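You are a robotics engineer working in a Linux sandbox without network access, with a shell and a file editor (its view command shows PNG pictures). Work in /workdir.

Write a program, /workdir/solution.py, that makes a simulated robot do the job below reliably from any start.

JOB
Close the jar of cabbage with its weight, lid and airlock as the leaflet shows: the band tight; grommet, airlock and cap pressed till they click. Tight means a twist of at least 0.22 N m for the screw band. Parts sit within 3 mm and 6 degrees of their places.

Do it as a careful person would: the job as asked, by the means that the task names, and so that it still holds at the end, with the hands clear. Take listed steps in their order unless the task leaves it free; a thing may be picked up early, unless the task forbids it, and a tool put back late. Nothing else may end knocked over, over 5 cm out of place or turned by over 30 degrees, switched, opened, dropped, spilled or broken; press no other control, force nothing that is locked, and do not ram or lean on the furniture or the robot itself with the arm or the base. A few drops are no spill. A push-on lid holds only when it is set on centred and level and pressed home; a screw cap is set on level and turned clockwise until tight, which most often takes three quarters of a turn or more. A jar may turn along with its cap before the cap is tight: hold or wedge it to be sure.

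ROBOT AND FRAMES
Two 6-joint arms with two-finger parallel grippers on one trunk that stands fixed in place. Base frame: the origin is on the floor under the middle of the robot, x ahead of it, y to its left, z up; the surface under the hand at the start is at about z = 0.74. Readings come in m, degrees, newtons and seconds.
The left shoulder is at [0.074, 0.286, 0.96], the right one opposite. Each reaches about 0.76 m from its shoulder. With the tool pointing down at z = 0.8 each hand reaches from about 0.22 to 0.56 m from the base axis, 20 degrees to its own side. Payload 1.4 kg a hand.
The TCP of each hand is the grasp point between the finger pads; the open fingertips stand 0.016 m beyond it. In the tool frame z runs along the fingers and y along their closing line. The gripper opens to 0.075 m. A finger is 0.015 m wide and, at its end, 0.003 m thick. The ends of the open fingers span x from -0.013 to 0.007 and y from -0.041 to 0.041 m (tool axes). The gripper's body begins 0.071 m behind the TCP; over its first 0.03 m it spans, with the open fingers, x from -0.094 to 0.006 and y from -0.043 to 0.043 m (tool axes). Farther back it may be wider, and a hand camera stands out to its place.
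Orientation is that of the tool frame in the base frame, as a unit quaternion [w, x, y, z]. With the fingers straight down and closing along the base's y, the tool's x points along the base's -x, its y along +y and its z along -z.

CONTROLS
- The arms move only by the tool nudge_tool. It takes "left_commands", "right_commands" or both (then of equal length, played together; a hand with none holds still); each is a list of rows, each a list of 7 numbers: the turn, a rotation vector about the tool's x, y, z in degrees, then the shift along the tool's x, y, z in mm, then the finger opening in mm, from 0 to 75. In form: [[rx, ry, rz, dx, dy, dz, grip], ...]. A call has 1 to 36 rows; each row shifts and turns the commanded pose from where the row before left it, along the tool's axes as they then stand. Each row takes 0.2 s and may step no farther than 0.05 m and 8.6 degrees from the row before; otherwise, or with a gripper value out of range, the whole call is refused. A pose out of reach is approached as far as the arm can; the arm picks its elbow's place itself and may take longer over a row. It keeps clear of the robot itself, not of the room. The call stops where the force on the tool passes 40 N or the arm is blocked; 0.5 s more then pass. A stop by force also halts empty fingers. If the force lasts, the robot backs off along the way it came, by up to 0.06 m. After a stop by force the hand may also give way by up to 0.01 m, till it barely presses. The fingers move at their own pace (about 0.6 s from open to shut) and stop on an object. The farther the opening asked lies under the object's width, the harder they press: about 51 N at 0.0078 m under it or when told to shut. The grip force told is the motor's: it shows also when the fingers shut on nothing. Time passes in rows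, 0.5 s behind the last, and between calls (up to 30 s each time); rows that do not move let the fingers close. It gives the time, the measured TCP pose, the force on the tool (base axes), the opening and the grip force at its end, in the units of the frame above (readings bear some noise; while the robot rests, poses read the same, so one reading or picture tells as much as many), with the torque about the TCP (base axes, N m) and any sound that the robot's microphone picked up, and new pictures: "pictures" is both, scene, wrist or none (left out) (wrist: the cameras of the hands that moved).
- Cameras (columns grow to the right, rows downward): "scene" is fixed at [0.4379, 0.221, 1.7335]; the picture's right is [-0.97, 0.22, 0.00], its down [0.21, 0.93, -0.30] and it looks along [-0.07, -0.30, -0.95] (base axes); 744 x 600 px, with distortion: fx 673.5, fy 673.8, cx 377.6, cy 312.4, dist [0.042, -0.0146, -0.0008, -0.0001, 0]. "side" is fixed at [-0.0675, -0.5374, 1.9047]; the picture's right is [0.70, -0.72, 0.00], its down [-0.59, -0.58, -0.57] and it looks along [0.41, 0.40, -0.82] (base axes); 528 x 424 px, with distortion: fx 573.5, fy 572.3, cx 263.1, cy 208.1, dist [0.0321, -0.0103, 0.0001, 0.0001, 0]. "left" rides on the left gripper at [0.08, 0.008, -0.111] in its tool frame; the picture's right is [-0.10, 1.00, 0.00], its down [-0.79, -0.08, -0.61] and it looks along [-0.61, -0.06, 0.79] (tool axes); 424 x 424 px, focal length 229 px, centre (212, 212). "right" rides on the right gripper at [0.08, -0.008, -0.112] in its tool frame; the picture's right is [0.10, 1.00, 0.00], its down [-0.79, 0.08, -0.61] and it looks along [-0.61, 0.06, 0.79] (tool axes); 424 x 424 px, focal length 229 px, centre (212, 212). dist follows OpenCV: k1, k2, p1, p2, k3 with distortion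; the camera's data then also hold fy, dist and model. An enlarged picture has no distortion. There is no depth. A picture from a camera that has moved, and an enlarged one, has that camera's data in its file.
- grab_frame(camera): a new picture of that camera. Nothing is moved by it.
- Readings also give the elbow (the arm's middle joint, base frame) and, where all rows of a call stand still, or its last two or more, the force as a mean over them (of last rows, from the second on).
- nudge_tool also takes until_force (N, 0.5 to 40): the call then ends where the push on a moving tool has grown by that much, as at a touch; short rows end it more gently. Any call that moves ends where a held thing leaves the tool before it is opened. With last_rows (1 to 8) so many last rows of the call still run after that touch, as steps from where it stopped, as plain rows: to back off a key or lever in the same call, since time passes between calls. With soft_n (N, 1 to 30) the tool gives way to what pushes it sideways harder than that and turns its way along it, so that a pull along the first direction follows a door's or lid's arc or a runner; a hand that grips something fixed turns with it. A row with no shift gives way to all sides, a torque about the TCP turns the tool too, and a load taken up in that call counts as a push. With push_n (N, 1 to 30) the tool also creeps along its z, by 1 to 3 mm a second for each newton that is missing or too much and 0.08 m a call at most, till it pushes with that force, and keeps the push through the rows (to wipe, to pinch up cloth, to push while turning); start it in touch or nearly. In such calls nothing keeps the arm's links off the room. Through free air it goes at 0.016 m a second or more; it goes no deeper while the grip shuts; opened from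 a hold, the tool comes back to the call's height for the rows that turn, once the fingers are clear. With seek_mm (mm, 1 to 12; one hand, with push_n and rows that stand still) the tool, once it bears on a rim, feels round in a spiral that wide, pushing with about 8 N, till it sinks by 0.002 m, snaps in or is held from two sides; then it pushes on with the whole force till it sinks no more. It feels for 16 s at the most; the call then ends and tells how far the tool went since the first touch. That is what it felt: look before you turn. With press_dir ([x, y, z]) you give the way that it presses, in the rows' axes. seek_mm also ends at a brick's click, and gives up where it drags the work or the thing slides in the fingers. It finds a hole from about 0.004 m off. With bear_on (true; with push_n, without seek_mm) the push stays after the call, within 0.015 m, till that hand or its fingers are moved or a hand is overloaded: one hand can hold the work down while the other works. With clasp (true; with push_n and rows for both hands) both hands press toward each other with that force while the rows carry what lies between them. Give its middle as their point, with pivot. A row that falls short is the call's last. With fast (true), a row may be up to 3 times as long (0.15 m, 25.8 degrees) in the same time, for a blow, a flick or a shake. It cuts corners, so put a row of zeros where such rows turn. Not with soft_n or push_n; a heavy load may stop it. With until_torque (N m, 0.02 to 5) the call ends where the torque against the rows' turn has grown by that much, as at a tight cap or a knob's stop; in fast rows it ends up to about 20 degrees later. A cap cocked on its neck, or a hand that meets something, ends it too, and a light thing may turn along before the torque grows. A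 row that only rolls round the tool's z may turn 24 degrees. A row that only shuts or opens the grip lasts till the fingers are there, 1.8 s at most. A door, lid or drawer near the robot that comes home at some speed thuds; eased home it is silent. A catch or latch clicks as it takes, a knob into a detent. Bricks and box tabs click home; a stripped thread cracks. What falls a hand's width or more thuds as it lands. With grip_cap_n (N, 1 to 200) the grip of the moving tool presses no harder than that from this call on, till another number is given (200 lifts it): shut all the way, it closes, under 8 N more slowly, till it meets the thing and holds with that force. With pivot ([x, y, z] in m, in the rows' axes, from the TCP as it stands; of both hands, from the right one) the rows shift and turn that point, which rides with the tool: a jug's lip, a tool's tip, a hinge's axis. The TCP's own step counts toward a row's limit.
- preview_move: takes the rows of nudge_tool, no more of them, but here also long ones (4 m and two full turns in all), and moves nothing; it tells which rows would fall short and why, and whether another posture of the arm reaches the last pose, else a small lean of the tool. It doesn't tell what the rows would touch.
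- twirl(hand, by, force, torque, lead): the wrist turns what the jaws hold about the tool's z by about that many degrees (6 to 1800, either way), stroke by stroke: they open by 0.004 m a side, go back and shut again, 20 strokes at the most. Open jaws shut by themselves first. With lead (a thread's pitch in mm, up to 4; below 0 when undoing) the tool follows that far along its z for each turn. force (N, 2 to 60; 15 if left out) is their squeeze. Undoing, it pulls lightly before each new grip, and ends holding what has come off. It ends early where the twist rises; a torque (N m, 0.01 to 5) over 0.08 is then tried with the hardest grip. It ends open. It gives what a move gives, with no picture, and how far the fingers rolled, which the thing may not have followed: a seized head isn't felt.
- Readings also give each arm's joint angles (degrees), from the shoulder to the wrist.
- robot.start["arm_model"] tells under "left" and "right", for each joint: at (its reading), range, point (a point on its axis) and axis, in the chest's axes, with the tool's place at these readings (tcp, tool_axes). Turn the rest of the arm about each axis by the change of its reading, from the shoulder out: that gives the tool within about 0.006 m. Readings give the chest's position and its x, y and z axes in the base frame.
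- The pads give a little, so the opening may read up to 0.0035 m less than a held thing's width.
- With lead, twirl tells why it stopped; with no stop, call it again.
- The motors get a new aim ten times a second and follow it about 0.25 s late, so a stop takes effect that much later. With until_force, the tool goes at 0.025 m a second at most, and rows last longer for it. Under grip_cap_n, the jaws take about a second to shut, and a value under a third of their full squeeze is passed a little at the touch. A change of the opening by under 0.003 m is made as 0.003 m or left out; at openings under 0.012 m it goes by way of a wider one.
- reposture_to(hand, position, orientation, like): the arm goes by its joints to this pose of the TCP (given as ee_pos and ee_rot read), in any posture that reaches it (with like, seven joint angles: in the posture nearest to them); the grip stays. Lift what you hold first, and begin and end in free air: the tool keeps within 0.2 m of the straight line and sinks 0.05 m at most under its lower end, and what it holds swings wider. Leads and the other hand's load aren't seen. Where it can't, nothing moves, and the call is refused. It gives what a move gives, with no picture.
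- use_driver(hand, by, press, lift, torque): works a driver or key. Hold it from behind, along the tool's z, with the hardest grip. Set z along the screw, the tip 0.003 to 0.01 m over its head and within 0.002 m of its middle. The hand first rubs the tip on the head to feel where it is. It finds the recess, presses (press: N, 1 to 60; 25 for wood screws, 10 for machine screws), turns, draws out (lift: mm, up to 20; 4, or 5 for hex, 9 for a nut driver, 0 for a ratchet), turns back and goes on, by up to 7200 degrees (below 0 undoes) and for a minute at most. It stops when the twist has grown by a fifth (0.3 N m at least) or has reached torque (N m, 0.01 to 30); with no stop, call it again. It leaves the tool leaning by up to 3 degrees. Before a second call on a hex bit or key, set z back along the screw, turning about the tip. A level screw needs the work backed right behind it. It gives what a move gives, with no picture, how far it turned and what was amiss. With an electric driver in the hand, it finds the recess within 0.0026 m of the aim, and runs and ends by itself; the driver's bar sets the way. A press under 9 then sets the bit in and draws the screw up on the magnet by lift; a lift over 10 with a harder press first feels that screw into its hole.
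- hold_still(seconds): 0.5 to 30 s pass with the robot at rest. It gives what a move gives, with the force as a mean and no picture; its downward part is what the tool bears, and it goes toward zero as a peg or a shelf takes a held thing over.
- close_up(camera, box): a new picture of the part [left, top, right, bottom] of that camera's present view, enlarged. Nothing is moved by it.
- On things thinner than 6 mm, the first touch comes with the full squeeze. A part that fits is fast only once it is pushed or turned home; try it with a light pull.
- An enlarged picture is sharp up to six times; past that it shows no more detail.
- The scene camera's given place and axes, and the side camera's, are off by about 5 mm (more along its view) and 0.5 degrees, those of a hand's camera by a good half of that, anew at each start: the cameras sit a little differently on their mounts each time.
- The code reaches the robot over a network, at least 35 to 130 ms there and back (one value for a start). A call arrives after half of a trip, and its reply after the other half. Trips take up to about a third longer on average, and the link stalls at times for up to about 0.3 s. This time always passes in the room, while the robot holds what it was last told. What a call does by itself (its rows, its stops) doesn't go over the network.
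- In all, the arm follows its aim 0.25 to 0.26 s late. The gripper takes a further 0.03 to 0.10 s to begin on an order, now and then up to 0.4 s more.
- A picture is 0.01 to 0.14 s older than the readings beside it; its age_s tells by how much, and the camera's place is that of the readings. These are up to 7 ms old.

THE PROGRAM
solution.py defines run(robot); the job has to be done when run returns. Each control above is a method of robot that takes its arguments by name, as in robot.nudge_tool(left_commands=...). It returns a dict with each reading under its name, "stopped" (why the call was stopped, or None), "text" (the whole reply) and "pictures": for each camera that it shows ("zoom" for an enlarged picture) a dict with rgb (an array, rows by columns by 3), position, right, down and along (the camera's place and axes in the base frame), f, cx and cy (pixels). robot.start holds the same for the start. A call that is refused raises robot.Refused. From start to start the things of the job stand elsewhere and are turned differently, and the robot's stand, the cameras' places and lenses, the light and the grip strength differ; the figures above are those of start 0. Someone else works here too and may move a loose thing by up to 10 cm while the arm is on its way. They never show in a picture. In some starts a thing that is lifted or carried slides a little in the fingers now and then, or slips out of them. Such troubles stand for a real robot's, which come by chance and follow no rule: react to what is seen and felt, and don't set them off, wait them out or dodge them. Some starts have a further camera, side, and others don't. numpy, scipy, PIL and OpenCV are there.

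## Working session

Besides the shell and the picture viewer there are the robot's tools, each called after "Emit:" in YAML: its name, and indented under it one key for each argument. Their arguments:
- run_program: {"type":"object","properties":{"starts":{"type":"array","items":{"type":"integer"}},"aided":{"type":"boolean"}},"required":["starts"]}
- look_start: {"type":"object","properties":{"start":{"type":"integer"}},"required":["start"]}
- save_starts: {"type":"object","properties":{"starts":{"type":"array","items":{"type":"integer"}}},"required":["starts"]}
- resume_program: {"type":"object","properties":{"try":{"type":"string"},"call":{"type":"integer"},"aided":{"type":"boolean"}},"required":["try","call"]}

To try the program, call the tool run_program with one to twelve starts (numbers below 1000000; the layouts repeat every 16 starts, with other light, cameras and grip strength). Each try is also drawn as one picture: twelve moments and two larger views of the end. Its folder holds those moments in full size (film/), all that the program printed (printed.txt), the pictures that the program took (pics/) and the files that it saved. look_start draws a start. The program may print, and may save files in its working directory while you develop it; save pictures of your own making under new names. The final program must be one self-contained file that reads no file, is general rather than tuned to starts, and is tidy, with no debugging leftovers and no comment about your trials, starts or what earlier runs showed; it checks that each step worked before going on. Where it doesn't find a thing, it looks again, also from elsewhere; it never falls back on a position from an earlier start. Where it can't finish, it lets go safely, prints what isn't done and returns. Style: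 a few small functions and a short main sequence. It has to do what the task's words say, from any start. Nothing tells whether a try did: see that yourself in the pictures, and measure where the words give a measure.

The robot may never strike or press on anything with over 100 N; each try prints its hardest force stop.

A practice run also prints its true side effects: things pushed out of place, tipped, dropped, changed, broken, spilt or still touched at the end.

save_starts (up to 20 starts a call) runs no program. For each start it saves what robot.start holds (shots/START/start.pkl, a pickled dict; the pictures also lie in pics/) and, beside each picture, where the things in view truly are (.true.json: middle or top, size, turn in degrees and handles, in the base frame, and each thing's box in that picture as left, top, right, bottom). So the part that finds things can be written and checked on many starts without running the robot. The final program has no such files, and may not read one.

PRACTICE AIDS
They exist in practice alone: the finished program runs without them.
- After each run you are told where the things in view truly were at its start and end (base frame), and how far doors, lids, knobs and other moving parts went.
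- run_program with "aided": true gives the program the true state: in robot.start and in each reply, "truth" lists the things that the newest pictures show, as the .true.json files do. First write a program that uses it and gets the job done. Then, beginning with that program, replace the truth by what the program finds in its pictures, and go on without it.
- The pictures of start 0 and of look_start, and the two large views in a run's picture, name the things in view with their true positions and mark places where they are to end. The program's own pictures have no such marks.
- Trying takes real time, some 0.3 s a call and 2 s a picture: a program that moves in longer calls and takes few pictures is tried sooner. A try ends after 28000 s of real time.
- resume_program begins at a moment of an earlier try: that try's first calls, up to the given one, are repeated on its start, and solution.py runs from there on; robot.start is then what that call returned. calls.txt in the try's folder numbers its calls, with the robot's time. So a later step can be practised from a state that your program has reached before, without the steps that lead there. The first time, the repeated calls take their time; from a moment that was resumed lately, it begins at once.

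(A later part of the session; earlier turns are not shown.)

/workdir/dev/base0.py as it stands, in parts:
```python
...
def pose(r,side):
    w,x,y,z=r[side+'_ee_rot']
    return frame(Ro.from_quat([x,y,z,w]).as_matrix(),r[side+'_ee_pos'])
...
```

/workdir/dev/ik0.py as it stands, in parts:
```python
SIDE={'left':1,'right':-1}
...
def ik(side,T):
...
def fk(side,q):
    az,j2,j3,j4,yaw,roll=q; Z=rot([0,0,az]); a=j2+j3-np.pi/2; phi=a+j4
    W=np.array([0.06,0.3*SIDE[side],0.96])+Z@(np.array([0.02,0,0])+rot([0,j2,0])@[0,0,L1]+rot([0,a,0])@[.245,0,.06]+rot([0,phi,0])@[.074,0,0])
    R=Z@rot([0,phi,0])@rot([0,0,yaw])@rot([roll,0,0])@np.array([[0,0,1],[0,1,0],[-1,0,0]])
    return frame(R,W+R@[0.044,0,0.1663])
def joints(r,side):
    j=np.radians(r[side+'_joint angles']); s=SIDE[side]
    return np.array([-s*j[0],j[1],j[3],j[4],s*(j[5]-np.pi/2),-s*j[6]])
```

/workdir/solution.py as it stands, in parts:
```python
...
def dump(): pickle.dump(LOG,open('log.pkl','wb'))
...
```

```bash
cd /workdir; cat dev/t3.py dev/t4.py dev/t5.py dev/t7.py dev/mont.py; cat solution.py; ls start0/pics; cat shots/0/pics/*scene*.true.json | head -c 3500
```

```text
from vis0 import *
from shapes0 import *
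from mont import mont
import pickle,sys,time
def axes(n=150):
    i=np.arange(n)+.5; z=1-2*i/n; t=i*2.39996; return np.c_[np.sqrt(1-z*z)*np.cos(t),np.sqrt(1-z*z)*np.sin(t),z]
def find(sh,v,c,A,rad,depths=(0,)):
    M=maps(v,c); C=[]
    for dz in depths:
      c1=c+dz*unit(c-v.o)
      for a in A:
        sc,d=slide(v,M,*sh.edges(c1,a,v.o),rad*v.scale(c))
        C.append((sc,v.o+v.ray(v.px(c1)+d)*((c1-v.o)@v.R[:,2]),a))
    C.sort(key=lambda t:-t[0])
    return max((refine(sh,v,c1,a) for _,c1,a in C[:6]),key=lambda t:t[2])
if __name__=='__main__':
  out=[];ims=[];lab=[]
  for run in sys.argv[1:]:
    L=pickle.load(open(f'../runs/{run}/log.pkl','rb'))
    tr={t['name']:t for e in L for t in e['truth']}
    for i,e in enumerate(L):
        n=e['tag']
        if n not in PAR or 'jar' in n: continue
        v=View(e['pic']); c=np.array(tr[n]['centre']); sh=Shape(*prof(n,PAR[n]))
        u=v.px(c)
        if u.min()<50 or u.max()>v.rgb.shape[1]-50: continue
        t=np.radians(tr[n]['tilt'])
        A=[np.array([np.sin(t)*np.cos(p),np.sin(t)*np.sin(p),np.cos(t)]) for p in np.arange(0,6.28,0.2 if np.sin(t)>.01 else 7)]
        c1,a,q=find(sh,v,c,A,0.025,(-0.008,0,0.008) if e['cam']!='scene' else (0,))
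        print(run,i,e['cam'],n,np.round((c1-c)*1000,1),np.round(a,3),round(np.degrees(np.arccos(a[2])),1),tr[n]['tilt'],round(q,2))
        out.append((run,i,n,e['cam'],e['pic'],c1,a,q))
        im=draw(v,sh,c1,a); x,y=np.round(v.px(c1)).astype(int); r=int(sh.size*v.scale(c1)*1.2)
        ims.append(im[max(0,y-r):y+r,max(0,x-r):x+r]); lab.append(f'{i} {q:.2f}')
  pickle.dump(out,open('/tmp/fits.pkl','wb'))
  mont(ims[:40],'/tmp/m.png',8,240,lab)
from vis0 import *
from shapes0 import *
from mont import mont
import pickle,sys,time
exec(open('base0.py').read()+open('ik0.py').read())
def board(t,rc=0.009):
    h=t['size'][0]/2; X=[];T=[]
    for k in range(4):
        R=rot([0,0,np.radians(t['yaw'])+k*np.pi/2])
        for s in np.arange(-h+rc,h-rc,0.004): X.append(R@[h,s,0]);T.append(R@[0,1,0])
        for p in np.radians([15,45,75]): X.append(R@[h-rc+rc*np.cos(p),h-rc+rc*np.sin(p),0]);T.append(R@[-np.sin(p),np.cos(p),0])
    return np.array(X)+t['centre']+[0,0,0.009],np.array(T)
out=[];ims=[];lab=[]
for run in sys.argv[1:]:
    L=pickle.load(open(f'../runs/{run}/log.pkl','rb'))
    tr={t['name']:t for e in L for t in e['truth']}
    for i,e in enumerate(L):
        if e['tag']!='wide': continue
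        v=View(e['pic']); v.g=np.log(cv2.GaussianBlur(v.rgb.astype(np.float32),(0,0),0.6)+20)
        X,T=map(np.concatenate,zip(*[board(tr[n]) for n in('lid board','airlock board')]))
        for n in('sealing ring','pierced lid','screw band','clay weight','airlock cap'):
            if tr[n]['tilt']==0:
                sh=Shape(*prof(n,PAR[n]),step=5); x,t,w=sh.edges(np.array(tr[n]['centre']),UP,v.o); X=np.r_[X,x];T=np.r_[T,t]
        u=v.px(X); k=((X-v.o)@v.R[:,2]>0.05)&(u[:,0]>10)&(u[:,0]<414)&(u[:,1]>10)&((u[:,1]<180)|((u[:,1]<290)&(abs(u[:,0]-212)<55)))
        X,T=X[k],T[k]
        if len(X)<110: continue
        c=X.mean(0); W=np.ones(len(X))
        best=None
        M=maps(v,c,1e-5)
        for ro in (-.05,-.025,0,.025,.05):
            R=rot(v.R[:,2]*ro); X1=(X-c)@R.T+c
            sc,d=slide(v,M,X1,T@R.T,W,16)
            if best is None or sc>best[0]: best=sc,R,d
        _,R,d=best; t=c-R@c+v.R[:,:2]@d/v.scale(c)
        for sp in(4,3,2,1.5,1,0.8):
            X1=X@R.T+t;T1=T@R.T;c=X1.mean(0);u,n=v.normals(X1,T1);pos,st=v.peaks(u,n,int(2.5*sp)+2);J=jac(v,X1,n,c)
            x,q,m=solve(J,pos,st,W,[sp,sp,sp*.8,sp*.7],np.eye(6),np.zeros(6))
            dR=rot(x[3:]);R=dR@R;t=dR@(t-c)+c+x[:3]
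        cov=np.linalg.inv((J.T*q)@J)*0.3**2
        E=np.linalg.inv(frame(R,t)) # true = E @ read
        side=e['cam'];Tr=pose(e['state'],side);Tt=E@Tr
        q6=joints(e['state'],side)
        sd=np.degrees(np.sqrt(np.diag(cov)[3:])).max()
        if q.mean()>0.5 and sd<0.25:
            print(run,i,side,np.round(np.degrees(q6)),'dp',np.round((Tt-Tr)[:3,3]*1000,1),'rot',np.round(np.degrees(Ro.from_matrix(E[:3,:3]).as_rotvec()),1),round(q.mean(),2),round(sd,2))
            out.append((run,side,q6,Tr,Tt,frame(v.R,v.o)))
pickle.dump(out,open('/tmp/cal.pkl','wb'))
exec(open('base0.py').read()+open('ik0.py').read())
from scipy.optimize import least_squares
D=pickle.load(open('/tmp/cal.pkl','rb'))
G={}
for d in D: G.setdefault(d[:2],[]).append(d)
def se(x): return frame(rot(x[3:]),x[:3])
def model(kind,side,q,Tr,x):
    P=Tr
    if 'j' in kind: P=fk(side,q+x[:6])@np.linalg.inv(fk(side,q))@Tr
    if 'w' in kind: B=frame(np.eye(3),[.06,.3*SIDE[side],.8]); P=B@se(x[9:15])@np.linalg.inv(B)@P
    if 'a' in kind: B=frame(rot([0,0,q[0]]),[.06,.3*SIDE[side],.8]); P=B@se(x[15:21])@np.linalg.inv(B)@P
    if 'r' in kind: B=frame(rot([0,0,q[0]]),P[:3,3]); P=B@se(x[21:27])@np.linalg.inv(B)@P
    return P@frame(np.eye(3),x[6:9])
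for kind in ('j','w','a','r','jw','ja','jr'):
  for (run,side),g in G.items():
    if len(g)<8: continue
    def res(x):
        r=[]
        for _,_,q,Tr,Tt,C in g:
            P=model(kind,side,q,Tr,x)
            r+=list((P-Tt)[:3,3]/0.001)+list(np.degrees(Ro.from_matrix(P[:3,:3]@Tt[:3,:3].T).as_rotvec())/0.3)
        return np.r_[r,x[:6]/0.05,x[6:9]/0.003,x[9:]/0.05]
    s=least_squares(res,np.zeros(27),loss='soft_l1')
    r=s.fun[:-27].reshape(-1,6); x=s.x
    ex=[np.r_[x[i:i+3]*1000,np.degrees(x[i+3:i+6])].round(1) for i,k in((9,'w'),(15,'a'),(21,'r')) if k in kind]
    print(kind,run[4:],side,np.degrees(x[:6]).round(1) if 'j' in kind else '',(x[6:9]*1000).round(1),*ex,'rms',r[:,:3].std(0).round(1),(r[:,3:].std(0)*.3).round(2))
from vis0 import *
exec(open('base0.py').read()+open('ik0.py').read())
from mont import mont
from scipy.optimize import least_squares
import glob
obs=[]
for d in sorted(glob.glob('../runs/006_start*')):
    L=pickle.load(open(d+'/log.pkl','rb'))
    for e in L[:6]:
        side=e['cam'];v=View(e['pic']);T=pose(e['state'],side);C=np.linalg.inv(T)@frame(v.R,v.o)
        v.R,v.o=C[:3,:3],C[:3,3]
        obs.append((d[-7:],side,e['state'][side+'_width'],v))
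for side in SIDE:
    print(side,np.mean([o[3].o for o in obs if o[1]==side],0)*1000,np.std([o[3].o for o in obs if o[1]==side],0)*1000,np.mean([o[3].R for o in obs if o[1]==side],0).T)
print([(o[3].o*1000).round(2) for o in obs[:3]],[o[2] for o in obs[:6]])
P=np.array([[6,0.2,15.5],[6,2.3,15.5],[5.5,7,1.5],[4,17,-25], [-4,0,15.5],[-25,0,-9]],float)
segs=[(0,1,3),(1,2,14),(2,3,20),(4,5,10)]
def model(P,w):
    X=[];T=[]
    for s in(1,-1):
        Q=(P+[0,w*500,0])*[1,s,1]/1000
        for a,b,n in segs:
            t=(np.arange(n)+.7)/(n+.4); X.append(Q[a]+t[:,None]*(Q[b]-Q[a])); T.append(np.tile(unit(Q[b]-Q[a]),(n,1)))
    return np.concatenate(X),np.concatenate(T)
keys=sorted({o[:2] for o in obs}); off=np.zeros((len(keys),3))
for it in range(5):
    M=[]
    for ki,key in enumerate(keys):
        group=[o for o in obs if o[:2]==key]
        if it<=1:
            o=group[1];v=o[3];X,T=model(P,o[2]);best=None
            for dz in(-.006,-.003,0,.003,.006):
                X1=X+v.R[:,2]*dz;c=X1.mean(0);sc,d=slide(v,maps(v,c,0.0004),X1,T,np.ones(len(X)),30)
                if best is None or sc>best[0]: best=sc,v.R[:,2]*dz+v.R[:,:2]@d/v.scale(c)
            off[ki]=best[1]*1000
        for o in group:
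            v=o[3];X,T=model(P,o[2]);u,n=v.normals(X+off[ki]/1000,T);D=[12,8,5,3,3][it];pos,st=v.peaks(u,n,D)
            k=(st*np.exp(-.5*(pos/D)**2)).argmax(1);i=np.arange(len(k));ok=(st[i,k]>.6)&(u.min(1)>5)&(u.max(1)<418)
            if o[2]<0.02: ok&=np.tile(np.arange(47)<37,2)
            M.append((ki,o,ok,u+pos[i,k][:,None]*n,n))
    def res(x):
        Q=x[:18].reshape(6,3);f=x[18:].reshape(-1,3)
        r=[((o[3].px(model(Q,o[2])[0]+f[ki]/1000)-m)*n).sum(1)[ok] for ki,o,ok,m,n in M]
        return np.r_[np.concatenate(r),(Q-P).ravel()/3,f.ravel()/2.5,f.mean(0)*50]
    s=least_squares(res,np.r_[P.ravel(),off.ravel()],loss='soft_l1',f_scale=0.5,max_nfev=12)
    P=s.x[:18].reshape(6,3);off=s.x[18:].reshape(-1,3)
    print(it,np.median(np.abs(s.fun)),len(s.fun))
print(P.round(2));print(off.std(0),np.abs(off).max(0))
ims=[]
for ki,o,ok,m,n in M[:6]:
    im=cv2.resize(o[3].rgb,None,fx=1.5,fy=1.5)
    for u in o[3].px(model(P,o[2])[0]+off[ki]/1000): cv2.circle(im,tuple(((u+.5)*1.5).astype(int)),1,(255,0,0),-1)
    ims.append(im[80:450])
mont(ims[:3],'/tmp/m.png',3,370)
import sys,pickle,numpy as np,cv2
def mont(ims,out,cols=3,h=500,labels=None):
    T=[]
    for i,im in enumerate(ims):
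        s=h/im.shape[0]; im=cv2.resize(np.ascontiguousarray(im),None,fx=s,fy=s,interpolation=cv2.INTER_AREA if s<1 else cv2.INTER_CUBIC)
        cv2.putText(im,str(labels[i] if labels else i),(4,16),0,0.5,(255,255,0),1); T.append(im)
    w=max(t.shape[1] for t in T); rows=-(-len(T)//cols)
    M=np.zeros((rows*h,cols*w,3),np.uint8)
    for i,t in enumerate(T): M[i//cols*h:i//cols*h+t.shape[0],i%cols*w:i%cols*w+t.shape[1]]=t[:h]
    cv2.imwrite(out,M[...,::-1])
if __name__=='__main__':
    L=pickle.load(open(sys.argv[1]+'/log.pkl','rb')); idx=eval(sys.argv[2]); idx=list(idx)
    mont([L[i]['pic']['rgb'] for i in idx],'/tmp/m.png',int(sys.argv[3]) if len(sys.argv)>3 else 3,int(sys.argv[4]) if len(sys.argv)>4 else 500,[f"{i} {L[i]['tag']}" for i in idx])
import numpy as np, cv2, pickle, time
from scipy.spatial.transform import Rotation as Ro
np.set_printoptions(precision=4,suppress=True,linewidth=160)
UP=np.array([0,0,1.])
def unit(v): v=np.asarray(v,float); return v/np.linalg.norm(v,axis=-1,keepdims=True)
def frame(R,p):
    T=np.eye(4);T[:3,:3]=R;T[:3,3]=p;return T
def rot(v): return Ro.from_rotvec(v).as_matrix()
def toolR(az,lean=0,roll=0):
    R=rot([0,0,np.radians(az)])@rot([0,-np.radians(lean),0])@np.diag([-1.,1,-1])
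    return R@rot([0,0,np.radians(roll)])
def pose(r,side):
    w,x,y,z=r[side+'_ee_rot']
    return frame(Ro.from_quat([x,y,z,w]).as_matrix(),r[side+'_ee_pos'])
LOG=[]
class Bot:
    def __init__(s,robot):
        s.r=robot; s.last=robot.start; s.cmd={k:pose(s.last,k) for k in('left','right')}; s.grip={'left':75,'right':75}
    def rows(s,side,T,grip,step=0.04,ang=7):
        A=s.cmd[side]; rv=Ro.from_matrix(A[:3,:3].T@T[:3,:3]).as_rotvec(); d=T[:3,3]-A[:3,3]
        n=int(max(1,np.ceil(np.linalg.norm(d)/step),np.ceil(np.degrees(np.linalg.norm(rv))/ang)))
        out=[];P=A
        for i in range(1,n+1):
            Q=frame(A[:3,:3]@rot(rv*i/n),A[:3,3]+d*i/n)
            D=np.linalg.inv(P)@Q
            out.append([*np.degrees(Ro.from_matrix(D[:3,:3]).as_rotvec()),*(D[:3,3]*1000),grip]);P=Q
        return [[float(v) for v in r] for r in out]
    def go(s,side,T,grip=None,step=0.04,**kw):
        if grip is not None: s.grip[side]=grip
        rows=s.rows(side,T,s.grip[side],step)
        t=time.time()
        for i in range(0,len(rows),36):
            s.last=s.r.nudge_tool(**{side+'_commands':rows[i:i+36]},**kw)
        s.cmd[side]=T
        M=pose(s.last,side)
        print('go',side,T[:3,3],'err mm',(M[:3,3]-T[:3,3])*1000,'deg',np.degrees(Ro.from_matrix(M[:3,:3]@T[:3,:3].T).as_rotvec()),'F',s.last[side+'_force'],s.last['stopped'],'q',s.last[side+'_joint angles'],'t',s.last['clock'],round(time.time()-t,2))
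        return s.last
    def pic(s,cam,box=None,tag=''):
        t=time.time()
        r=s.r.close_up(camera=cam,box=[int(v) for v in box]) if box is not None else s.r.grab_frame(camera=cam)
        p=r['pictures']['zoom' if box is not None else cam]
        LOG.append(dict(cam=cam,box=box,tag=tag,pic=p,truth=r.get('truth'),state={k:v for k,v in s.last.items() if k not in('pictures','text','truth')}))
        print('pic',len(LOG)-1,cam,box,tag,p['rgb'].shape,p['f'],round(time.time()-t,2))
        return p
def project(p,X):
    d=np.asarray(X)-p['position']; z=d@p['along']
    return np.stack([p['cx']+p['f']*(d@p['right'])/z,p['cy']+p['f']*(d@p['down'])/z],-1)
def around(p,X,r):
    u=project(p,X); h=p['f']*r/((np.asarray(X)-p['position'])@p['along'])
    H,W=p['rgb'].shape[:2]
    return [max(0,u[0]-h),max(0,u[1]-h),min(W,u[0]+h),min(H,u[1]+h)]
def dump(): pickle.dump(LOG,open('log.pkl','wb'))
SIDE={'left':1,'right':-1}
LIM=np.radians([[-140,140],[-88,118],[16,175],[-88,88],[-88,88],[-118,118]])
L1,L2,DEL=0.264,np.hypot(.245,.06),np.arctan2(.06,.245)
def ik(side,T):
    T=np.asarray(T); x,z,p=T[...,:3,0],T[...,:3,2],T[...,:3,3]
    W=p-0.044*x-0.1663*z-[0.06,0.3*SIDE[side],0.96]
    az=np.arctan2(W[...,1],W[...,0]); c,s=np.cos(az),np.sin(az)
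    zr,zl=c*z[...,0]+s*z[...,1],c*z[...,1]-s*z[...,0]
    xr,xl=c*x[...,0]+s*x[...,1],c*x[...,1]-s*x[...,0]
    phi=np.arctan2(-z[...,2],zr); yaw=np.arcsin(np.clip(zl,-1,1))
    f=xr*np.cos(phi)-x[...,2]*np.sin(phi); u=xr*np.sin(phi)+x[...,2]*np.cos(phi)
    roll=np.arctan2(xl*np.cos(yaw)-f*np.sin(yaw),-u)
    r=np.hypot(W[...,0],W[...,1])-0.02-0.074*np.cos(phi); h=W[...,2]+0.074*np.sin(phi)
    cb=(r*r+h*h-L1*L1-L2*L2)/(2*L1*L2); b=np.arccos(np.clip(cb,-1,1))
    j2=np.arctan2(r,h)-np.arctan2(L2*np.sin(b),L1+L2*np.cos(b))
    return np.stack([az,j2,b+DEL,phi-j2-b-DEL+np.pi/2,yaw,roll],-1)
def margin(q): return np.degrees(np.minimum(q-LIM[:,0],LIM[:,1]-q).min(-1))
def fk(side,q):
    az,j2,j3,j4,yaw,roll=q; Z=rot([0,0,az]); a=j2+j3-np.pi/2; phi=a+j4
    W=np.array([0.06,0.3*SIDE[side],0.96])+Z@(np.array([0.02,0,0])+rot([0,j2,0])@[0,0,L1]+rot([0,a,0])@[.245,0,.06]+rot([0,phi,0])@[.074,0,0])
    R=Z@rot([0,phi,0])@rot([0,0,yaw])@rot([roll,0,0])@np.array([[0,0,1],[0,1,0],[-1,0,0]])
    return frame(R,W+R@[0.044,0,0.1663])
def joints(r,side):
    j=np.radians(r[side+'_joint angles']); s=SIDE[side]
    return np.array([-s*j[0],j[1],j[3],j[4],s*(j[5]-np.pi/2),-s*j[6]])
import io,contextlib
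def run(robot):
  with open('out.txt','w') as f, contextlib.redirect_stdout(f):
    b=Bot(robot)
    for k in SIDE:
        b.go(k,frame(toolR(20*SIDE[k],10),[0.30,0.42*SIDE[k],1.0]))
        b.go(k,frame(toolR(35*SIDE[k],75),[0.42,0.55*SIDE[k],1.05]))
        for w in (75,40,8):
            b.go(k,b.cmd[k],grip=w); b.go(k,b.cmd[k])
            b.pic(k,[132,140,292,300],tag=f'f{w}')
        b.go(k,frame(toolR(20*SIDE[k],10),[0.30,0.45*SIDE[k],1.0]),grip=75)
    s=b.pic('scene',tag='scene')
    for box in ([0,0,420,340],[324,0,744,340],[0,260,420,600],[324,260,744,600]): b.pic('scene',box,tag='quad')
    dump()
    T=frame(toolR(15,30),[0.45,-0.25,0.95]); b.go('right',T)
    for d in [(1,0,0)]*4+[(-1,0,0)]*4+[(0,1,0)]*4+[(0,-1,0)]*4+[(0,0,1)]*4+[(0,0,-1)]*6:
        T=T.copy(); T[:3,3]+=np.array(d)*0.0015; b.go('right',T)
    for tgt in (frame(toolR(0,20),[0.24,-0.25,0.78]),frame(toolR(0,20),[0.30,-0.25,0.78]),frame(toolR(0,0),[0.7,-0.25,0.9])):
        r=robot.preview_move(right_commands=b.rows('right',tgt,75)); print({k:v for k,v in r.items() if k not in('truth',)})
000_left.json
000_left.png
000_right.json
000_right.png
000_scene.json
000_scene.png
000_side.json
000_side.png
{"time_s": 0.0, "things": [{"name": "fermenting jar", "centre": [0.416, -0.057, 0.821], "size": [0.096, 0.096, 0.162], "yaw": -108.0, "tilt": 0, "foot_top_z": [0.74, 0.902], "box": [316, 283, 385, 364]}, {"name": "clay weight", "centre": [0.484, 0.08, 0.768], "size": [0.042, 0.042, 0.021], "yaw": -101.0, "tilt": 0, "foot_top_z": [0.758, 0.779], "box": [313, 414, 342, 444]}, {"name": "sealing ring", "centre": [0.527, 0.19, 0.762], "size": [0.052, 0.052, 0.009], "yaw": 180.0, "tilt": 0, "foot_top_z": [0.758, 0.767], "box": [294, 495, 332, 535]}, {"name": "pierced lid", "centre": [0.34, 0.094, 0.761],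 "size": [0.052, 0.052, 0.016], "yaw": 22.0, "tilt": 46, "foot_top_z": [0.731, 0.791], "box": [413, 399, 437, 435]}, {"name": "float bell", "centre": [0.511, -0.32, 0.756], "size": [0.022, 0.022, 0.032], "yaw": -43.0, "tilt": 0, "foot_top_z": [0.74, 0.772], "box": [251, 181, 268, 202]}, {"name": "screw band", "centre": [0.383, 0.229, 0.763], "size": [0.06, 0.06, 0.021], "yaw": -133.0, "tilt": 27, "foot_top_z": [0.737, 0.788], "box": [398, 495, 444, 543]}, {"name": "rubber grommet", "centre": [0.512, -0.262, 0.748], "size": [0.021, 0.02, 0.017], "yaw": -57.0, "tilt": 0, "foot_top_z": [0.74, 0.757], "box": [259, 218, 273, 232]}, {"name": "airlock body", "centre": [0.459, -0.158, 0.757], "size": [0.034, 0.034, 0.074], "yaw": 87.0, "tilt": 90, "foot_top_z": [0.74, 0.774], "box": [288, 258, 338, 291]}, {"name": "airlock cap", "centre": [0.352, -0.287, 0.758], "size": [0.041, 0.041, 0.012], "yaw": -79.0, "tilt": 47, "foot_top_z": [0.736, 0.781], "box": [348, 176, 372, 201]}, {"name": "airlock board", "centre": [0.43, -0.26, 0.749], "size": [0.14, 0.14, 0.018], "yaw": -90.0, "tilt": 0, "foot_top_z": [0.74, 0.758], "box": [266, 168, 368, 266]}, {"name": "lid board", "centre": [0.448, 0.134, 0.749], "size": [0.18, 0.18, 0.018], "yaw": -101.0, "tilt": 0, "foot_top_z": [0.74, 0.758], "box": [297, 397, 427, 529]}]}
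```

View /workdir/start0/pics/000_scene.png

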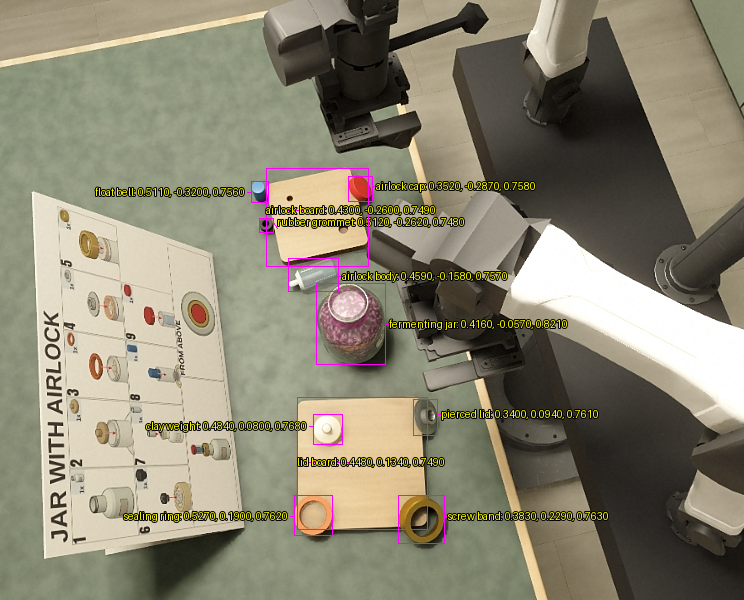

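```bash
cd /workdir; cat > /tmp/a.py <<'E'
exec(open('dev/base0.py').read()+open('dev/ik0.py').read())
import json,glob
E=[];Z=set()
for n in range(32):
    s=pickle.load(open(f'shots/{n}/start.pkl','rb'))
    for k in SIDE:
        T=pose(s,k);q=joints(s,k);E.append(np.r_[(fk(k,q)-T)[:3,3]*1000,np.degrees(ik(k,T)-q)])
    t=json.load(open(f'shots/{n}/pics/000_scene.true.json')) if glob.glob(f'shots/{n}/pics/000_scene.true.json') else json.load(open(glob.glob(f'shots/{n}/pics/*scene*.true.json')[0]))
    Z|={(x['name'],x['foot_top_z'][0]) for x in t['things'] if 'jar' in x['name'] or 'board' in x['name']}
print(np.abs(E).max(0),np.mean(E,0),Z)
print({k:v for k,v in s.items() if k not in('pictures','text','arm_model')})
L=pickle.load(open('runs/006_start0/log.pkl','rb'));print(L[3]['state'])
print({k:(v if k!='rgb' else v.shape) for k,v in L[6]['pic'].items()})
E
python3 /tmp/a.py; tail -34 runs/006_start0/out.txt | cut -c1-200 | head -30
```

```text
[0.6031 0.6102 0.4683 0.119  0.1638 0.162  0.1256 0.1341 0.164 ] [-0.0357 -0.0531  0.0417  0.0146  0.0111 -0.0034 -0.0038  0.0008  0.0086] {('lid board', 0.74), ('airlock board', 0.74), ('fermenting jar', 0.74)}
{'stopped': None, 'clock': 0.0, 'left_ee_pos': [0.2691, 0.0368, 1.014], 'left_ee_rot': [-0.002, 0.002, 1.0, 0.002], 'left_force': [0.3, 0.6, -0.4], 'left_ft_torque': [0.01, 0.0, 0.02], 'left_width': 0.0751, 'left_grip_force': 0.0, 'left_joint angles': [46.2, 22.0, 0.0, 70.4, 87.8, 90.0, 45.9], 'left_elbow': [0.1419, 0.2141, 1.205], 'right_ee_pos': [0.309, -0.2434, 1.0127], 'right_ee_rot': [-0.002, -0.001, 1.0, 0.004], 'right_force': [1.0, -0.2, -0.2], 'right_ft_torque': [0.02, -0.01, 0.03], 'right_width': 0.0751, 'right_grip_force': 0.0, 'right_joint angles': [10.6, 6.1, 0.0, 90.7, 83.3, 89.5, 10.6], 'right_elbow': [0.1079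, -0.2909, 1.2219], 'chest position': [-0.0, -0.0001, 0.9599], 'chest axes': [[1.0, 0.0004, 0.0], [-0.0004, 1.0, 0.0], [0.0, 0.0, 1.0]]}
{'stopped': None, 'clock': 18.7, 'left_ee_pos': [0.2996, 0.4501, 1.0014], 'left_ee_rot': [0.088, -0.18, 0.98, 0.014], 'left_force': [-0.8, -0.9, -0.5], 'left_mean force': [-1.0, -0.37, -0.61], 'left_ft_torque': [-0.01, 0.0, 0.01], 'left_width': 0.075, 'left_grip_force': 0.2, 'left_joint angles': [-31.7, 2.7, 0.0, 96.1, 71.3, 87.9, -10.7], 'left_elbow': [0.088, 0.317, 1.2239], 'right_ee_pos': [0.4202, -0.5495, 1.0549], 'right_ee_rot': [0.582, 0.235, 0.756, -0.186], 'right_force': [-0.5, 1.2, 0.3], 'right_mean force': [-0.06, 0.05, 0.92], 'right_ft_torque': [-0.03, 0.05, -0.03], 'right_width': 0.075, 'right_grip_force': 0.1, 'right_joint angles': [-34.5, -10.5, 0.0, 128.3, -13.2, 90.3, -0.3], 'right_elbow': [0.0369, -0.2839, 1.22], "right joints allow a turn about the tool's z of": [120.0, -120.0], 'chest position': [0.0001, -0.0001, 0.9599], 'chest axes': [[1.0, 0.0, 0.0], [0.0, 1.0, 0.0], [0.0, 0.0, 1.0]]}
{'position': array([0.4379, 0.221 , 1.7335]), 'right': array([-0.9745,  0.2243,  0.    ]), 'down': array([ 0.2136,  0.9281, -0.3049]), 'along': array([-0.0684, -0.2971, -0.9524]), 'f': 673.5, 'cx': 377.6, 'cy': 312.4, 'fy': 673.8, 'dist': array([ 0.042 , -0.0146, -0.0008, -0.0001,  0.    ]), 'model': 'radial', 'age_s': 0.086, 'rgb': (600, 744, 3)}
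pic 7 scene [0, 0, 420, 340] quad (603, 744, 3) 1205.3 1.09
pic 8 scene [324, 0, 744, 340] quad (603, 744, 3) 1204.2 0.98
pic 9 scene [0, 260, 420, 600] quad (603, 744, 3) 1201.2 0.66
pic 10 scene [324, 260, 744, 600] quad (603, 744, 3) 1201.2 0.78
go right [ 0.45 -0.25  0.95] err mm [-4.8 -1.4 -1.8] deg [ 0.149   0.8269 -0.42  ] F [-1.3, 0.1, -0.4] None q [6.1, 9.0, 0.0, 104.3, 37.8, 85.6, -7.2] t 27.5 1.56
go right [ 0.4515 -0.25    0.95  ] err mm [-3.9 -1.  -1.1] deg [ 0.1634  0.7169 -0.4237] F [-2.5, 0.0, -1.1] None q [6.1, 9.4, 0.0, 103.6, 37.9, 85.5, -7.2] t 28.3 0.64
go right [ 0.453 -0.25   0.95 ] err mm [-3.  -0.6 -0.3] deg [ 0.1518  0.3507 -0.2015] F [1.8, -0.7, 0.7] None q [6.1, 9.6, 0.0, 103.2, 37.8, 85.5, -7.4] t 29.1 0.59
go right [ 0.4545 -0.25    0.95  ] err mm [-3.7 -0.7 -0.7] deg [ 0.1374  0.4605 -0.1977] F [-1.2, -0.4, -1.0] None q [6.1, 9.9, 0.0, 103.0, 37.8, 85.5, -7.4] t 29.9 0.57
go right [ 0.456 -0.25   0.95 ] err mm [-2.7 -0.6  0.4] deg [ 0.1997  0.2156 -0.3008] F [-2.3, 0.0, -0.3] None q [6.1, 10.2, 0.0, 102.4, 37.9, 85.5, -7.4] t 30.6 0.56
go right [ 0.4545 -0.25    0.95  ] err mm [-1.2 -0.5  0.4] deg [ 0.1044  0.0914 -0.3341] F [-0.6, -0.5, 0.2] None q [6.1, 10.2, 0.0, 102.4, 37.8, 85.5, -7.4] t 31.4 0.87
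go right [ 0.453 -0.25   0.95 ] err mm [ 0.3 -0.5  0.4] deg [ 0.1847  0.1019 -0.1949] F [0.5, 0.3, 1.1] None q [6.1, 10.2, 0.0, 102.5, 37.8, 85.5, -7.5] t 32.2 0.52
go right [ 0.4515 -0.25    0.95  ] err mm [ 0.4 -0.8 -1. ] deg [ 0.1374  0.4605 -0.1977] F [1.5, 0.4, -0.5] None q [6.1, 10.1, 0.0, 102.8, 37.8, 85.5, -7.5] t 33.0 0.6
go right [ 0.45 -0.25  0.95] err mm [ 0.5 -0.8 -2.2] deg [ 0.1086  0.6803 -0.19  ] F [1.0, 1.0, 0.0] None q [6.1, 10.1, 0.0, 103.1, 37.8, 85.5, -7.5] t 33.7 0.56
go right [ 0.45   -0.2485  0.95  ] err mm [ 0.3 -1.5 -2.3] deg [ 0.0792  0.6763 -0.0802] F [0.7, 0.1, 0.4] None q [6.2, 10.0, 0.0, 103.1, 37.7, 85.5, -7.4] t 34.5 0.59
go right [ 0.45  -0.247  0.95 ] err mm [ 0.2 -1.8 -2.2] deg [0.0498 0.6724 0.0295] F [0.7, -0.5, -0.2] None q [6.4, 10.0, 0.0, 103.1, 37.8, 85.6, -7.4] t 35.3 0.61
go right [ 0.45   -0.2455  0.95  ] err mm [ 0.3 -2.  -2.4] deg [0.1007 0.6789 0.2784] F [0.5, -1.0, 0.1] None q [6.6, 10.0, 0.0, 103.1, 37.7, 85.6, -7.4] t 36.1 0.55
go right [ 0.45  -0.244  0.95 ] err mm [-0.1 -1.5 -2.4] deg [0.0713 0.6749 0.388 ] F [0.4, -0.3, -0.1] None q [7.0, 10.0, 0.0, 103.1, 37.7, 85.7, -7.2] t 36.8 0.86
go right [ 0.45   -0.2455  0.95  ] err mm [-0.1 -0.2 -2.3] deg [0.0713 0.6749 0.388 ] F [0.6, -0.3, -0.8] None q [6.9, 10.0, 0.0, 103.1, 37.7, 85.6, -7.2] t 37.6 0.5
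go right [ 0.45  -0.247  0.95 ] err mm [ 0.2  0.8 -2.2] deg [0.1007 0.6789 0.2784] F [0.0, 0.8, 0.0] None q [6.8, 10.0, 0.0, 103.1, 37.7, 85.6, -7.3] t 38.4 0.53
go right [ 0.45   -0.2485  0.95  ] err mm [ 0.2  1.2 -2.4] deg [0.1301 0.6828 0.1687] F [0.4, 0.2, -0.5] None q [6.7, 10.0, 0.0, 103.1, 37.7, 85.6, -7.3] t 39.1 0.54
go right [ 0.45 -0.25  0.95] err mm [ 0.4  2.  -2.4] deg [0.1595 0.6868 0.0589] F [0.8, 1.2, 0.7] None q [6.5, 10.0, 0.0, 103.1, 37.7, 85.6, -7.3] t 39.9 0.53
go right [ 0.45   -0.25    0.9515] err mm [ 0.3  2.1 -3.8] deg [0.1595 0.6868 0.0589] F [1.4, -0.2, -0.3] None q [6.6, 10.0, 0.0, 103.1, 37.7, 85.6, -7.3] t 40.7 0.53
go right [ 0.45  -0.25   0.953] err mm [-0.1  1.5 -5.4] deg [0.0498 0.6724 0.0295] F [1.1, 0.7, 0.7] None q [6.5, 10.0, 0.0, 103.1, 37.9, 85.6, -7.4] t 41.5 0.53
go right [ 0.45   -0.25    0.9545] err mm [-1.   1.4 -6.7] deg [0.017  0.9209 0.0228] F [-1.1, 0.3, -1.4] None q [6.5, 10.0, 0.0, 103.0, 38.2, 85.6, -7.4] t 42.2 0.82
go right [ 0.45  -0.25   0.956] err mm [-0.6  1.1 -7. ] deg [0.017  0.9209 0.0228] F [-1.0, 0.2, -1.3] None q [6.5, 10.0, 0.0, 102.8, 38.4, 85.6, -7.4] t 43.0 0.54
go right [ 0.45   -0.25    0.9545] err mm [-0.6  1.1 -5.2] deg [0.0353 0.7823 0.0334] F [0.3, -0.3, -1.2] None q [6.5, 10.0, 0.0, 102.8, 38.4, 85.6, -7.4] t 43.8 0.55
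go right [ 0.45  -0.25   0.953] err mm [-0.6  1.1 -3.7] deg [0.0353 0.7823 0.0334] F [-0.1, 0.7, -0.1] None q [6.5, 10.0, 0.0, 102.8, 38.4, 85.6, -7.4] t 44.6 0.53
go right [ 0.45   -0.25    0.9515] err mm [-0.2  1.1 -2.1] deg [0.0353 0.7823 0.0334] F [1.6, 0.8, -0.2] None q [6.5, 10.0, 0.0, 102.8, 38.3, 85.6, -7.4] t 45.4 0.51
go right [ 0.45 -0.25  0.95] err mm [ 0.5  1.3 -0.7] deg [0.0642 0.5625 0.0257] F [0.9, 1.1, 1.4] None q [6.5, 10.0, 0.0, 102.8, 38.0, 85.6, -7.4] t 46.1 0.49
go right [ 0.45   -0.25    0.9485] err mm [0.5 1.3 0.2] deg [0.0642 0.5625 0.0257] F [1.4, 0.2, 0.3] None q [6.5, 10.0, 0.0, 103.0, 37.8, 85.6, -7.4] t 46.9 0.48
```

```bash
mkdir -p /workdir/src; cd /workdir; cat > src/a_geom.py <<'E'
"""Closes a jar of cabbage with its weight, lid and airlock, in the leaflet's order."""
import cv2
import numpy as np
from scipy.optimize import least_squares
from scipy.spatial.transform import Rotation

UP = np.array([0.0, 0.0, 1.0])
TABLE = 0.74
RAD = np.pi / 180
MM = 0.001


class Failed(Exception):
    """A step did not work."""


# ---------------------------------------------------------------- geometry

def norm(v):
    return np.linalg.norm(v, axis=-1)


def unit(v):
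    v = np.asarray(v, float)
    return v / (norm(v)[..., None] + 1e-12)


def rot(v):
    v = np.array(v, float)
    return Rotation.from_rotvec(v.reshape(-1, 3)).as_matrix().reshape(v.shape + (3,))


def rotvec(R):
    return Rotation.from_matrix(R).as_rotvec()


def angle(a, b):
    return np.arccos(np.clip(np.sum(a * b, -1), -1, 1))


def frame(R=np.eye(3), p=np.zeros(3)):
    T = np.zeros(np.broadcast_shapes(np.shape(R)[:-2], np.shape(p)[:-1]) + (4, 4))
    T[..., :3, :3], T[..., :3, 3], T[..., 3, 3] = R, p, 1
    return T


def carry(T, X):
    """The points X, given in the frame T, in the outer frame."""
    return X @ np.swapaxes(T[..., :3, :3], -1, -2) + (T[..., None, :3, 3] if np.ndim(X) > 1 else T[..., :3, 3])


def shifted(T, d):
    return frame(p=d) @ T


def turned(T, v, about):
    return frame(rot(v), about - rot(v) @ about) @ T


def between(A, B, t):
    t = np.asarray(t, float)[..., None]
    return frame(rot(t * rotvec(B[:3, :3] @ A[:3, :3].T)) @ A[:3, :3], A[:3, 3] + t * (B - A)[:3, 3])


def align(a, b):
    """The rotation vector that takes direction a to direction b."""
    return unit(np.cross(a, b)) * angle(a, b)[..., None]


def heading(az):
    return np.stack([np.cos(az), np.sin(az), 0 * az], -1)


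def leaning(az, lean):
    """Tool axes with the fingers down, their tips swung by lean toward the heading az."""
    return rot(np.multiply.outer(az, UP)) @ rot(np.multiply.outer(lean, [0, -1, 0])) @ np.diag([-1.0, 1, -1])


# ---------------------------------------------------------------- arm kinematics

SIDES = {'left': 1, 'right': -1}
LIMITS = np.radians([[-140, 140], [-88, 118], [16, 175], [-88, 88], [-88, 88], [-118, 118]])
LINKS = np.array([[0, 0, 0], [0.02, 0, 0], [0, 0, 0.264], [0.245, 0, 0.06], [0.074, 0, 0], [0, 0, 0]])
AXES = np.eye(3)[[2, 1, 1, 1, 2, 0]]
FLANGE = frame([[0, 0, 1], [0, 1, 0], [-1, 0, 0]], [0.1663, 0, -0.044])


def shoulder(side):
    return np.array([0.06, 0.3 * SIDES[side], 0.96])


def chain(side, q):
    """The frames of the six joints and of the tool."""
    q = q - np.array([0, 0, np.pi / 2, 0, 0, 0])
    frames = [frame(p=shoulder(side))]
    for j in range(6):
        frames.append(frames[-1] @ frame(rot(q[..., j, None] * AXES[j]), LINKS[j]))
    return frames[1:] + [frames[-1] @ FLANGE]


def fk(side, q):
    return chain(side, q)[-1]


def jacobian(side, q):
    *joints, tool = chain(side, q)
    axes = [F[:3, :3] @ a for F, a in zip(joints, AXES)]
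    return np.array([np.r_[np.cross(a, (tool - F)[:3, 3]), a] for F, a in zip(joints, axes)]).T


def ik(side, T):
    x, z = T[..., :3, 0], T[..., :3, 2]
    wrist = T[..., :3, 3] - 0.044 * x - 0.1663 * z - shoulder(side)
    az = np.arctan2(wrist[..., 1], wrist[..., 0])
    out, left = heading(az), heading(az + np.pi / 2)
    xo, xl, zo, zl = [np.sum(u * v, -1) for u in (x, z) for v in (out, left)]
    pitch, yaw = np.arctan2(-z[..., 2], zo), np.arcsin(np.clip(zl, -1, 1))
    c, s = np.cos(pitch), np.sin(pitch)
    roll = np.arctan2(xl * np.cos(yaw) - (xo * c - x[..., 2] * s) * np.sin(yaw), -xo * s - x[..., 2] * c)
    r, h = norm(wrist[..., :2]) - 0.02 - 0.074 * c, wrist[..., 2] + 0.074 * s
    upper, fore = 0.264, np.hypot(0.245, 0.06)
    bend = np.arccos(np.clip((r * r + h * h - upper ** 2 - fore ** 2) / (2 * upper * fore), -1, 1))
    lift = np.arctan2(r, h) - np.arctan2(fore * np.sin(bend), upper + fore * np.cos(bend))
    elbow = bend + np.arctan2(0.06, 0.245)
    return np.stack([az, lift, elbow, pitch - lift - elbow + np.pi / 2, yaw, roll], -1)


def leeway(q):
    """How far the joints are from their nearest limit."""
    return np.minimum(q - LIMITS[:, 0], LIMITS[:, 1] - q).min(-1)


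def read_pose(reading, side):
    return frame(Rotation.from_quat(np.roll(reading[side + '_ee_rot'], -1)).as_matrix(), reading[side + '_ee_pos'])


E
cat > dev/p1.py <<'E'
import pickle,contextlib
np.set_printoptions(precision=3,suppress=True,linewidth=200)
class A:
    def __init__(s,robot,side):
        s.r=robot;s.side=side;s.last=robot.start;s.q=ik(side,read_pose(s.last,side));s.log=[]
    def go(s,q,grip=0,tag='',step=0.035,**kw):
        n=1
        while True:
            T=fk(s.side,s.q+np.linspace(0,1,n+1)[:,None]*(q-s.q));D=np.linalg.inv(T[:-1])@T[1:]
            rows=np.c_[rotvec(D[:,:3,:3])/RAD,D[:,:3,3]/MM,np.full(n,grip)]
            if norm(rows[:,:3]).max()<7 and norm(rows[:,3:6]).max()<step*1000: break
            n+=1
        for i in range(0,n,36): s.last=s.r.nudge_tool(**{s.side+'_commands':rows[i:i+36].tolist()},**kw)
        s.q=q;s.rec(tag)
    def rec(s,tag):
        s.m=ik(s.side,read_pose(s.last,s.side));s.w=np.r_[s.last[s.side+'_force'],s.last[s.side+'_ft_torque']]
        s.log.append((tag,s.q,s.m,s.w,s.last['text'][:3000] if s.last['stopped'] else None))
def run(robot):
  rng=np.random.default_rng(0);out={}
  for side,sg in SIDES.items():
    a=A(robot,side)
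    for k,(az,lean,p) in enumerate([(20,30,(0.42,0.42,0.9)),(-20,55,(0.55,0.35,1.05))]):
        q0=ik(side,frame(leaning(az*sg*RAD,lean*RAD),np.array(p)*[1,sg,1]));a.go(q0,tag='big')
        for i in range(25): a.go(a.q+rng.normal(0,0.35*RAD,6)+0.15*(q0-a.q),tag=f'r{k}')
        a.last=robot.hold_still(seconds=3);a.rec('wait')
    T=frame(leaning(20*sg*RAD,30*RAD),[0.44,0.44*sg,0.80]);a.go(ik(side,T),tag='big')
    for i in range(22):
        T=shifted(T,[0,0,-0.005]);a.go(ik(side,T),tag='down')
        if a.last['stopped'] or norm(a.w[:3])>25: break
    for i in range(10):
        T=shifted(T,[0,0,0.005]);a.go(ik(side,T),tag='up')
    a.go(ik(side,shifted(T,[0,0,0.15])),tag='big')
    out[side]=a.log
  pickle.dump(out,open('log.pkl','wb'))
E
cat src/a_geom.py dev/p1.py > solution.py; python3 - <<'E'
exec(open('/workdir/src/a_geom.py').read())
q=np.radians([10,20,90,40,-20,30]);print(ik('left',fk('left',q))/RAD, jacobian('left',q).round(3)[:,1],((fk('left',q+[0,1e-4,0,0,0,0])-fk('left',q))[:3,3]/1e-4).round(3))
E
```

```text
[ 10.  20.  90.  40. -20.  30.] [-0.004 -0.001 -0.427 -0.174  0.985  0.   ] [-0.004 -0.001 -0.427]
```

Emit:
run_program:
  starts: [0,16]
  aided: true

```text
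start 0: the program ran to its end; ended at 151 s after 163 calls; force stops 0; side effects: none; picture: runs/007_start0/film.png
truly, at the start (base frame, m): fermenting jar middle [0.416, -0.057, 0.821], turned -108.0 degrees; clay weight middle [0.484, 0.08, 0.768], turned -101.0 degrees; sealing ring middle [0.527, 0.19, 0.762], turned 180.0 degrees; pierced lid middle [0.34, 0.094, 0.761], turned 22.0 degrees; float bell middle [0.511, -0.32, 0.756], turned -43.0 degrees; screw band middle [0.383, 0.229, 0.763], turned -133.0 degrees; rubber grommet middle [0.512, -0.262, 0.748], turned -57.0 degrees; airlock body middle [0.459, -0.158, 0.757], turned 87.0 degrees; airlock cap middle [0.352, -0.287, 0.758], turned -79.0 degrees; airlock board middle [0.43, -0.26, 0.749], turned -90.0 degrees; lid board middle [0.448, 0.134, 0.749], turned -101.0 degrees
truly, at the end (base frame, m): fermenting jar middle [0.416, -0.057, 0.821], turned -108.0 degrees; clay weight middle [0.484, 0.08, 0.768], turned -101.0 degrees; sealing ring middle [0.527, 0.19, 0.762], turned 180.0 degrees; pierced lid middle [0.34, 0.094, 0.761], turned 22.0 degrees; float bell middle [0.511, -0.32, 0.756], turned -43.0 degrees; screw band middle [0.383, 0.229, 0.763], turned -133.0 degrees; rubber grommet middle [0.512, -0.262, 0.748], turned -57.0 degrees; airlock body middle [0.459, -0.158, 0.757], turned 87.0 degrees; airlock cap middle [0.352, -0.287, 0.758], turned -79.0 degrees; airlock board middle [0.43, -0.26, 0.749], turned -90.0 degrees; lid board middle [0.448, 0.134, 0.749], turned -101.0 degrees

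start 16: the program ran to its end; ended at 147 s after 163 calls; force stops 0; side effects: none; picture: runs/007_start16/film.png
truly, at the start (base frame, m): fermenting jar middle [0.416, -0.057, 0.821], turned -108.0 degrees; clay weight middle [0.484, 0.08, 0.768], turned -101.0 degrees; sealing ring middle [0.527, 0.19, 0.762], turned 180.0 degrees; pierced lid middle [0.34, 0.094, 0.761], turned 22.0 degrees; float bell middle [0.511, -0.32, 0.756], turned -43.0 degrees; screw band middle [0.383, 0.229, 0.763], turned -133.0 degrees; rubber grommet middle [0.512, -0.262, 0.748], turned -57.0 degrees; airlock body middle [0.459, -0.158, 0.757], turned 87.0 degrees; airlock cap middle [0.352, -0.287, 0.758], turned -79.0 degrees; airlock board middle [0.43, -0.26, 0.749], turned -90.0 degrees; lid board middle [0.448, 0.134, 0.749], turned -101.0 degrees
truly, at the end (base frame, m): fermenting jar middle [0.416, -0.057, 0.821], turned -108.0 degrees; clay weight middle [0.484, 0.08, 0.768], turned -101.0 degrees; sealing ring middle [0.527, 0.19, 0.762], turned 180.0 degrees; pierced lid middle [0.34, 0.094, 0.761], turned 22.0 degrees; float bell middle [0.511, -0.32, 0.756], turned -43.0 degrees; screw band middle [0.383, 0.229, 0.763], turned -133.0 degrees; rubber grommet middle [0.512, -0.262, 0.748], turned -57.0 degrees; airlock body middle [0.459, -0.158, 0.757], turned 87.0 degrees; airlock cap middle [0.352, -0.287, 0.758], turned -79.0 degrees; airlock board middle [0.43, -0.26, 0.749], turned -90.0 degrees; lid board middle [0.448, 0.134, 0.749], turned -101.0 degrees; wavy fence middle [0.363, -0.388, 0.483], turned -90.0 degrees
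```

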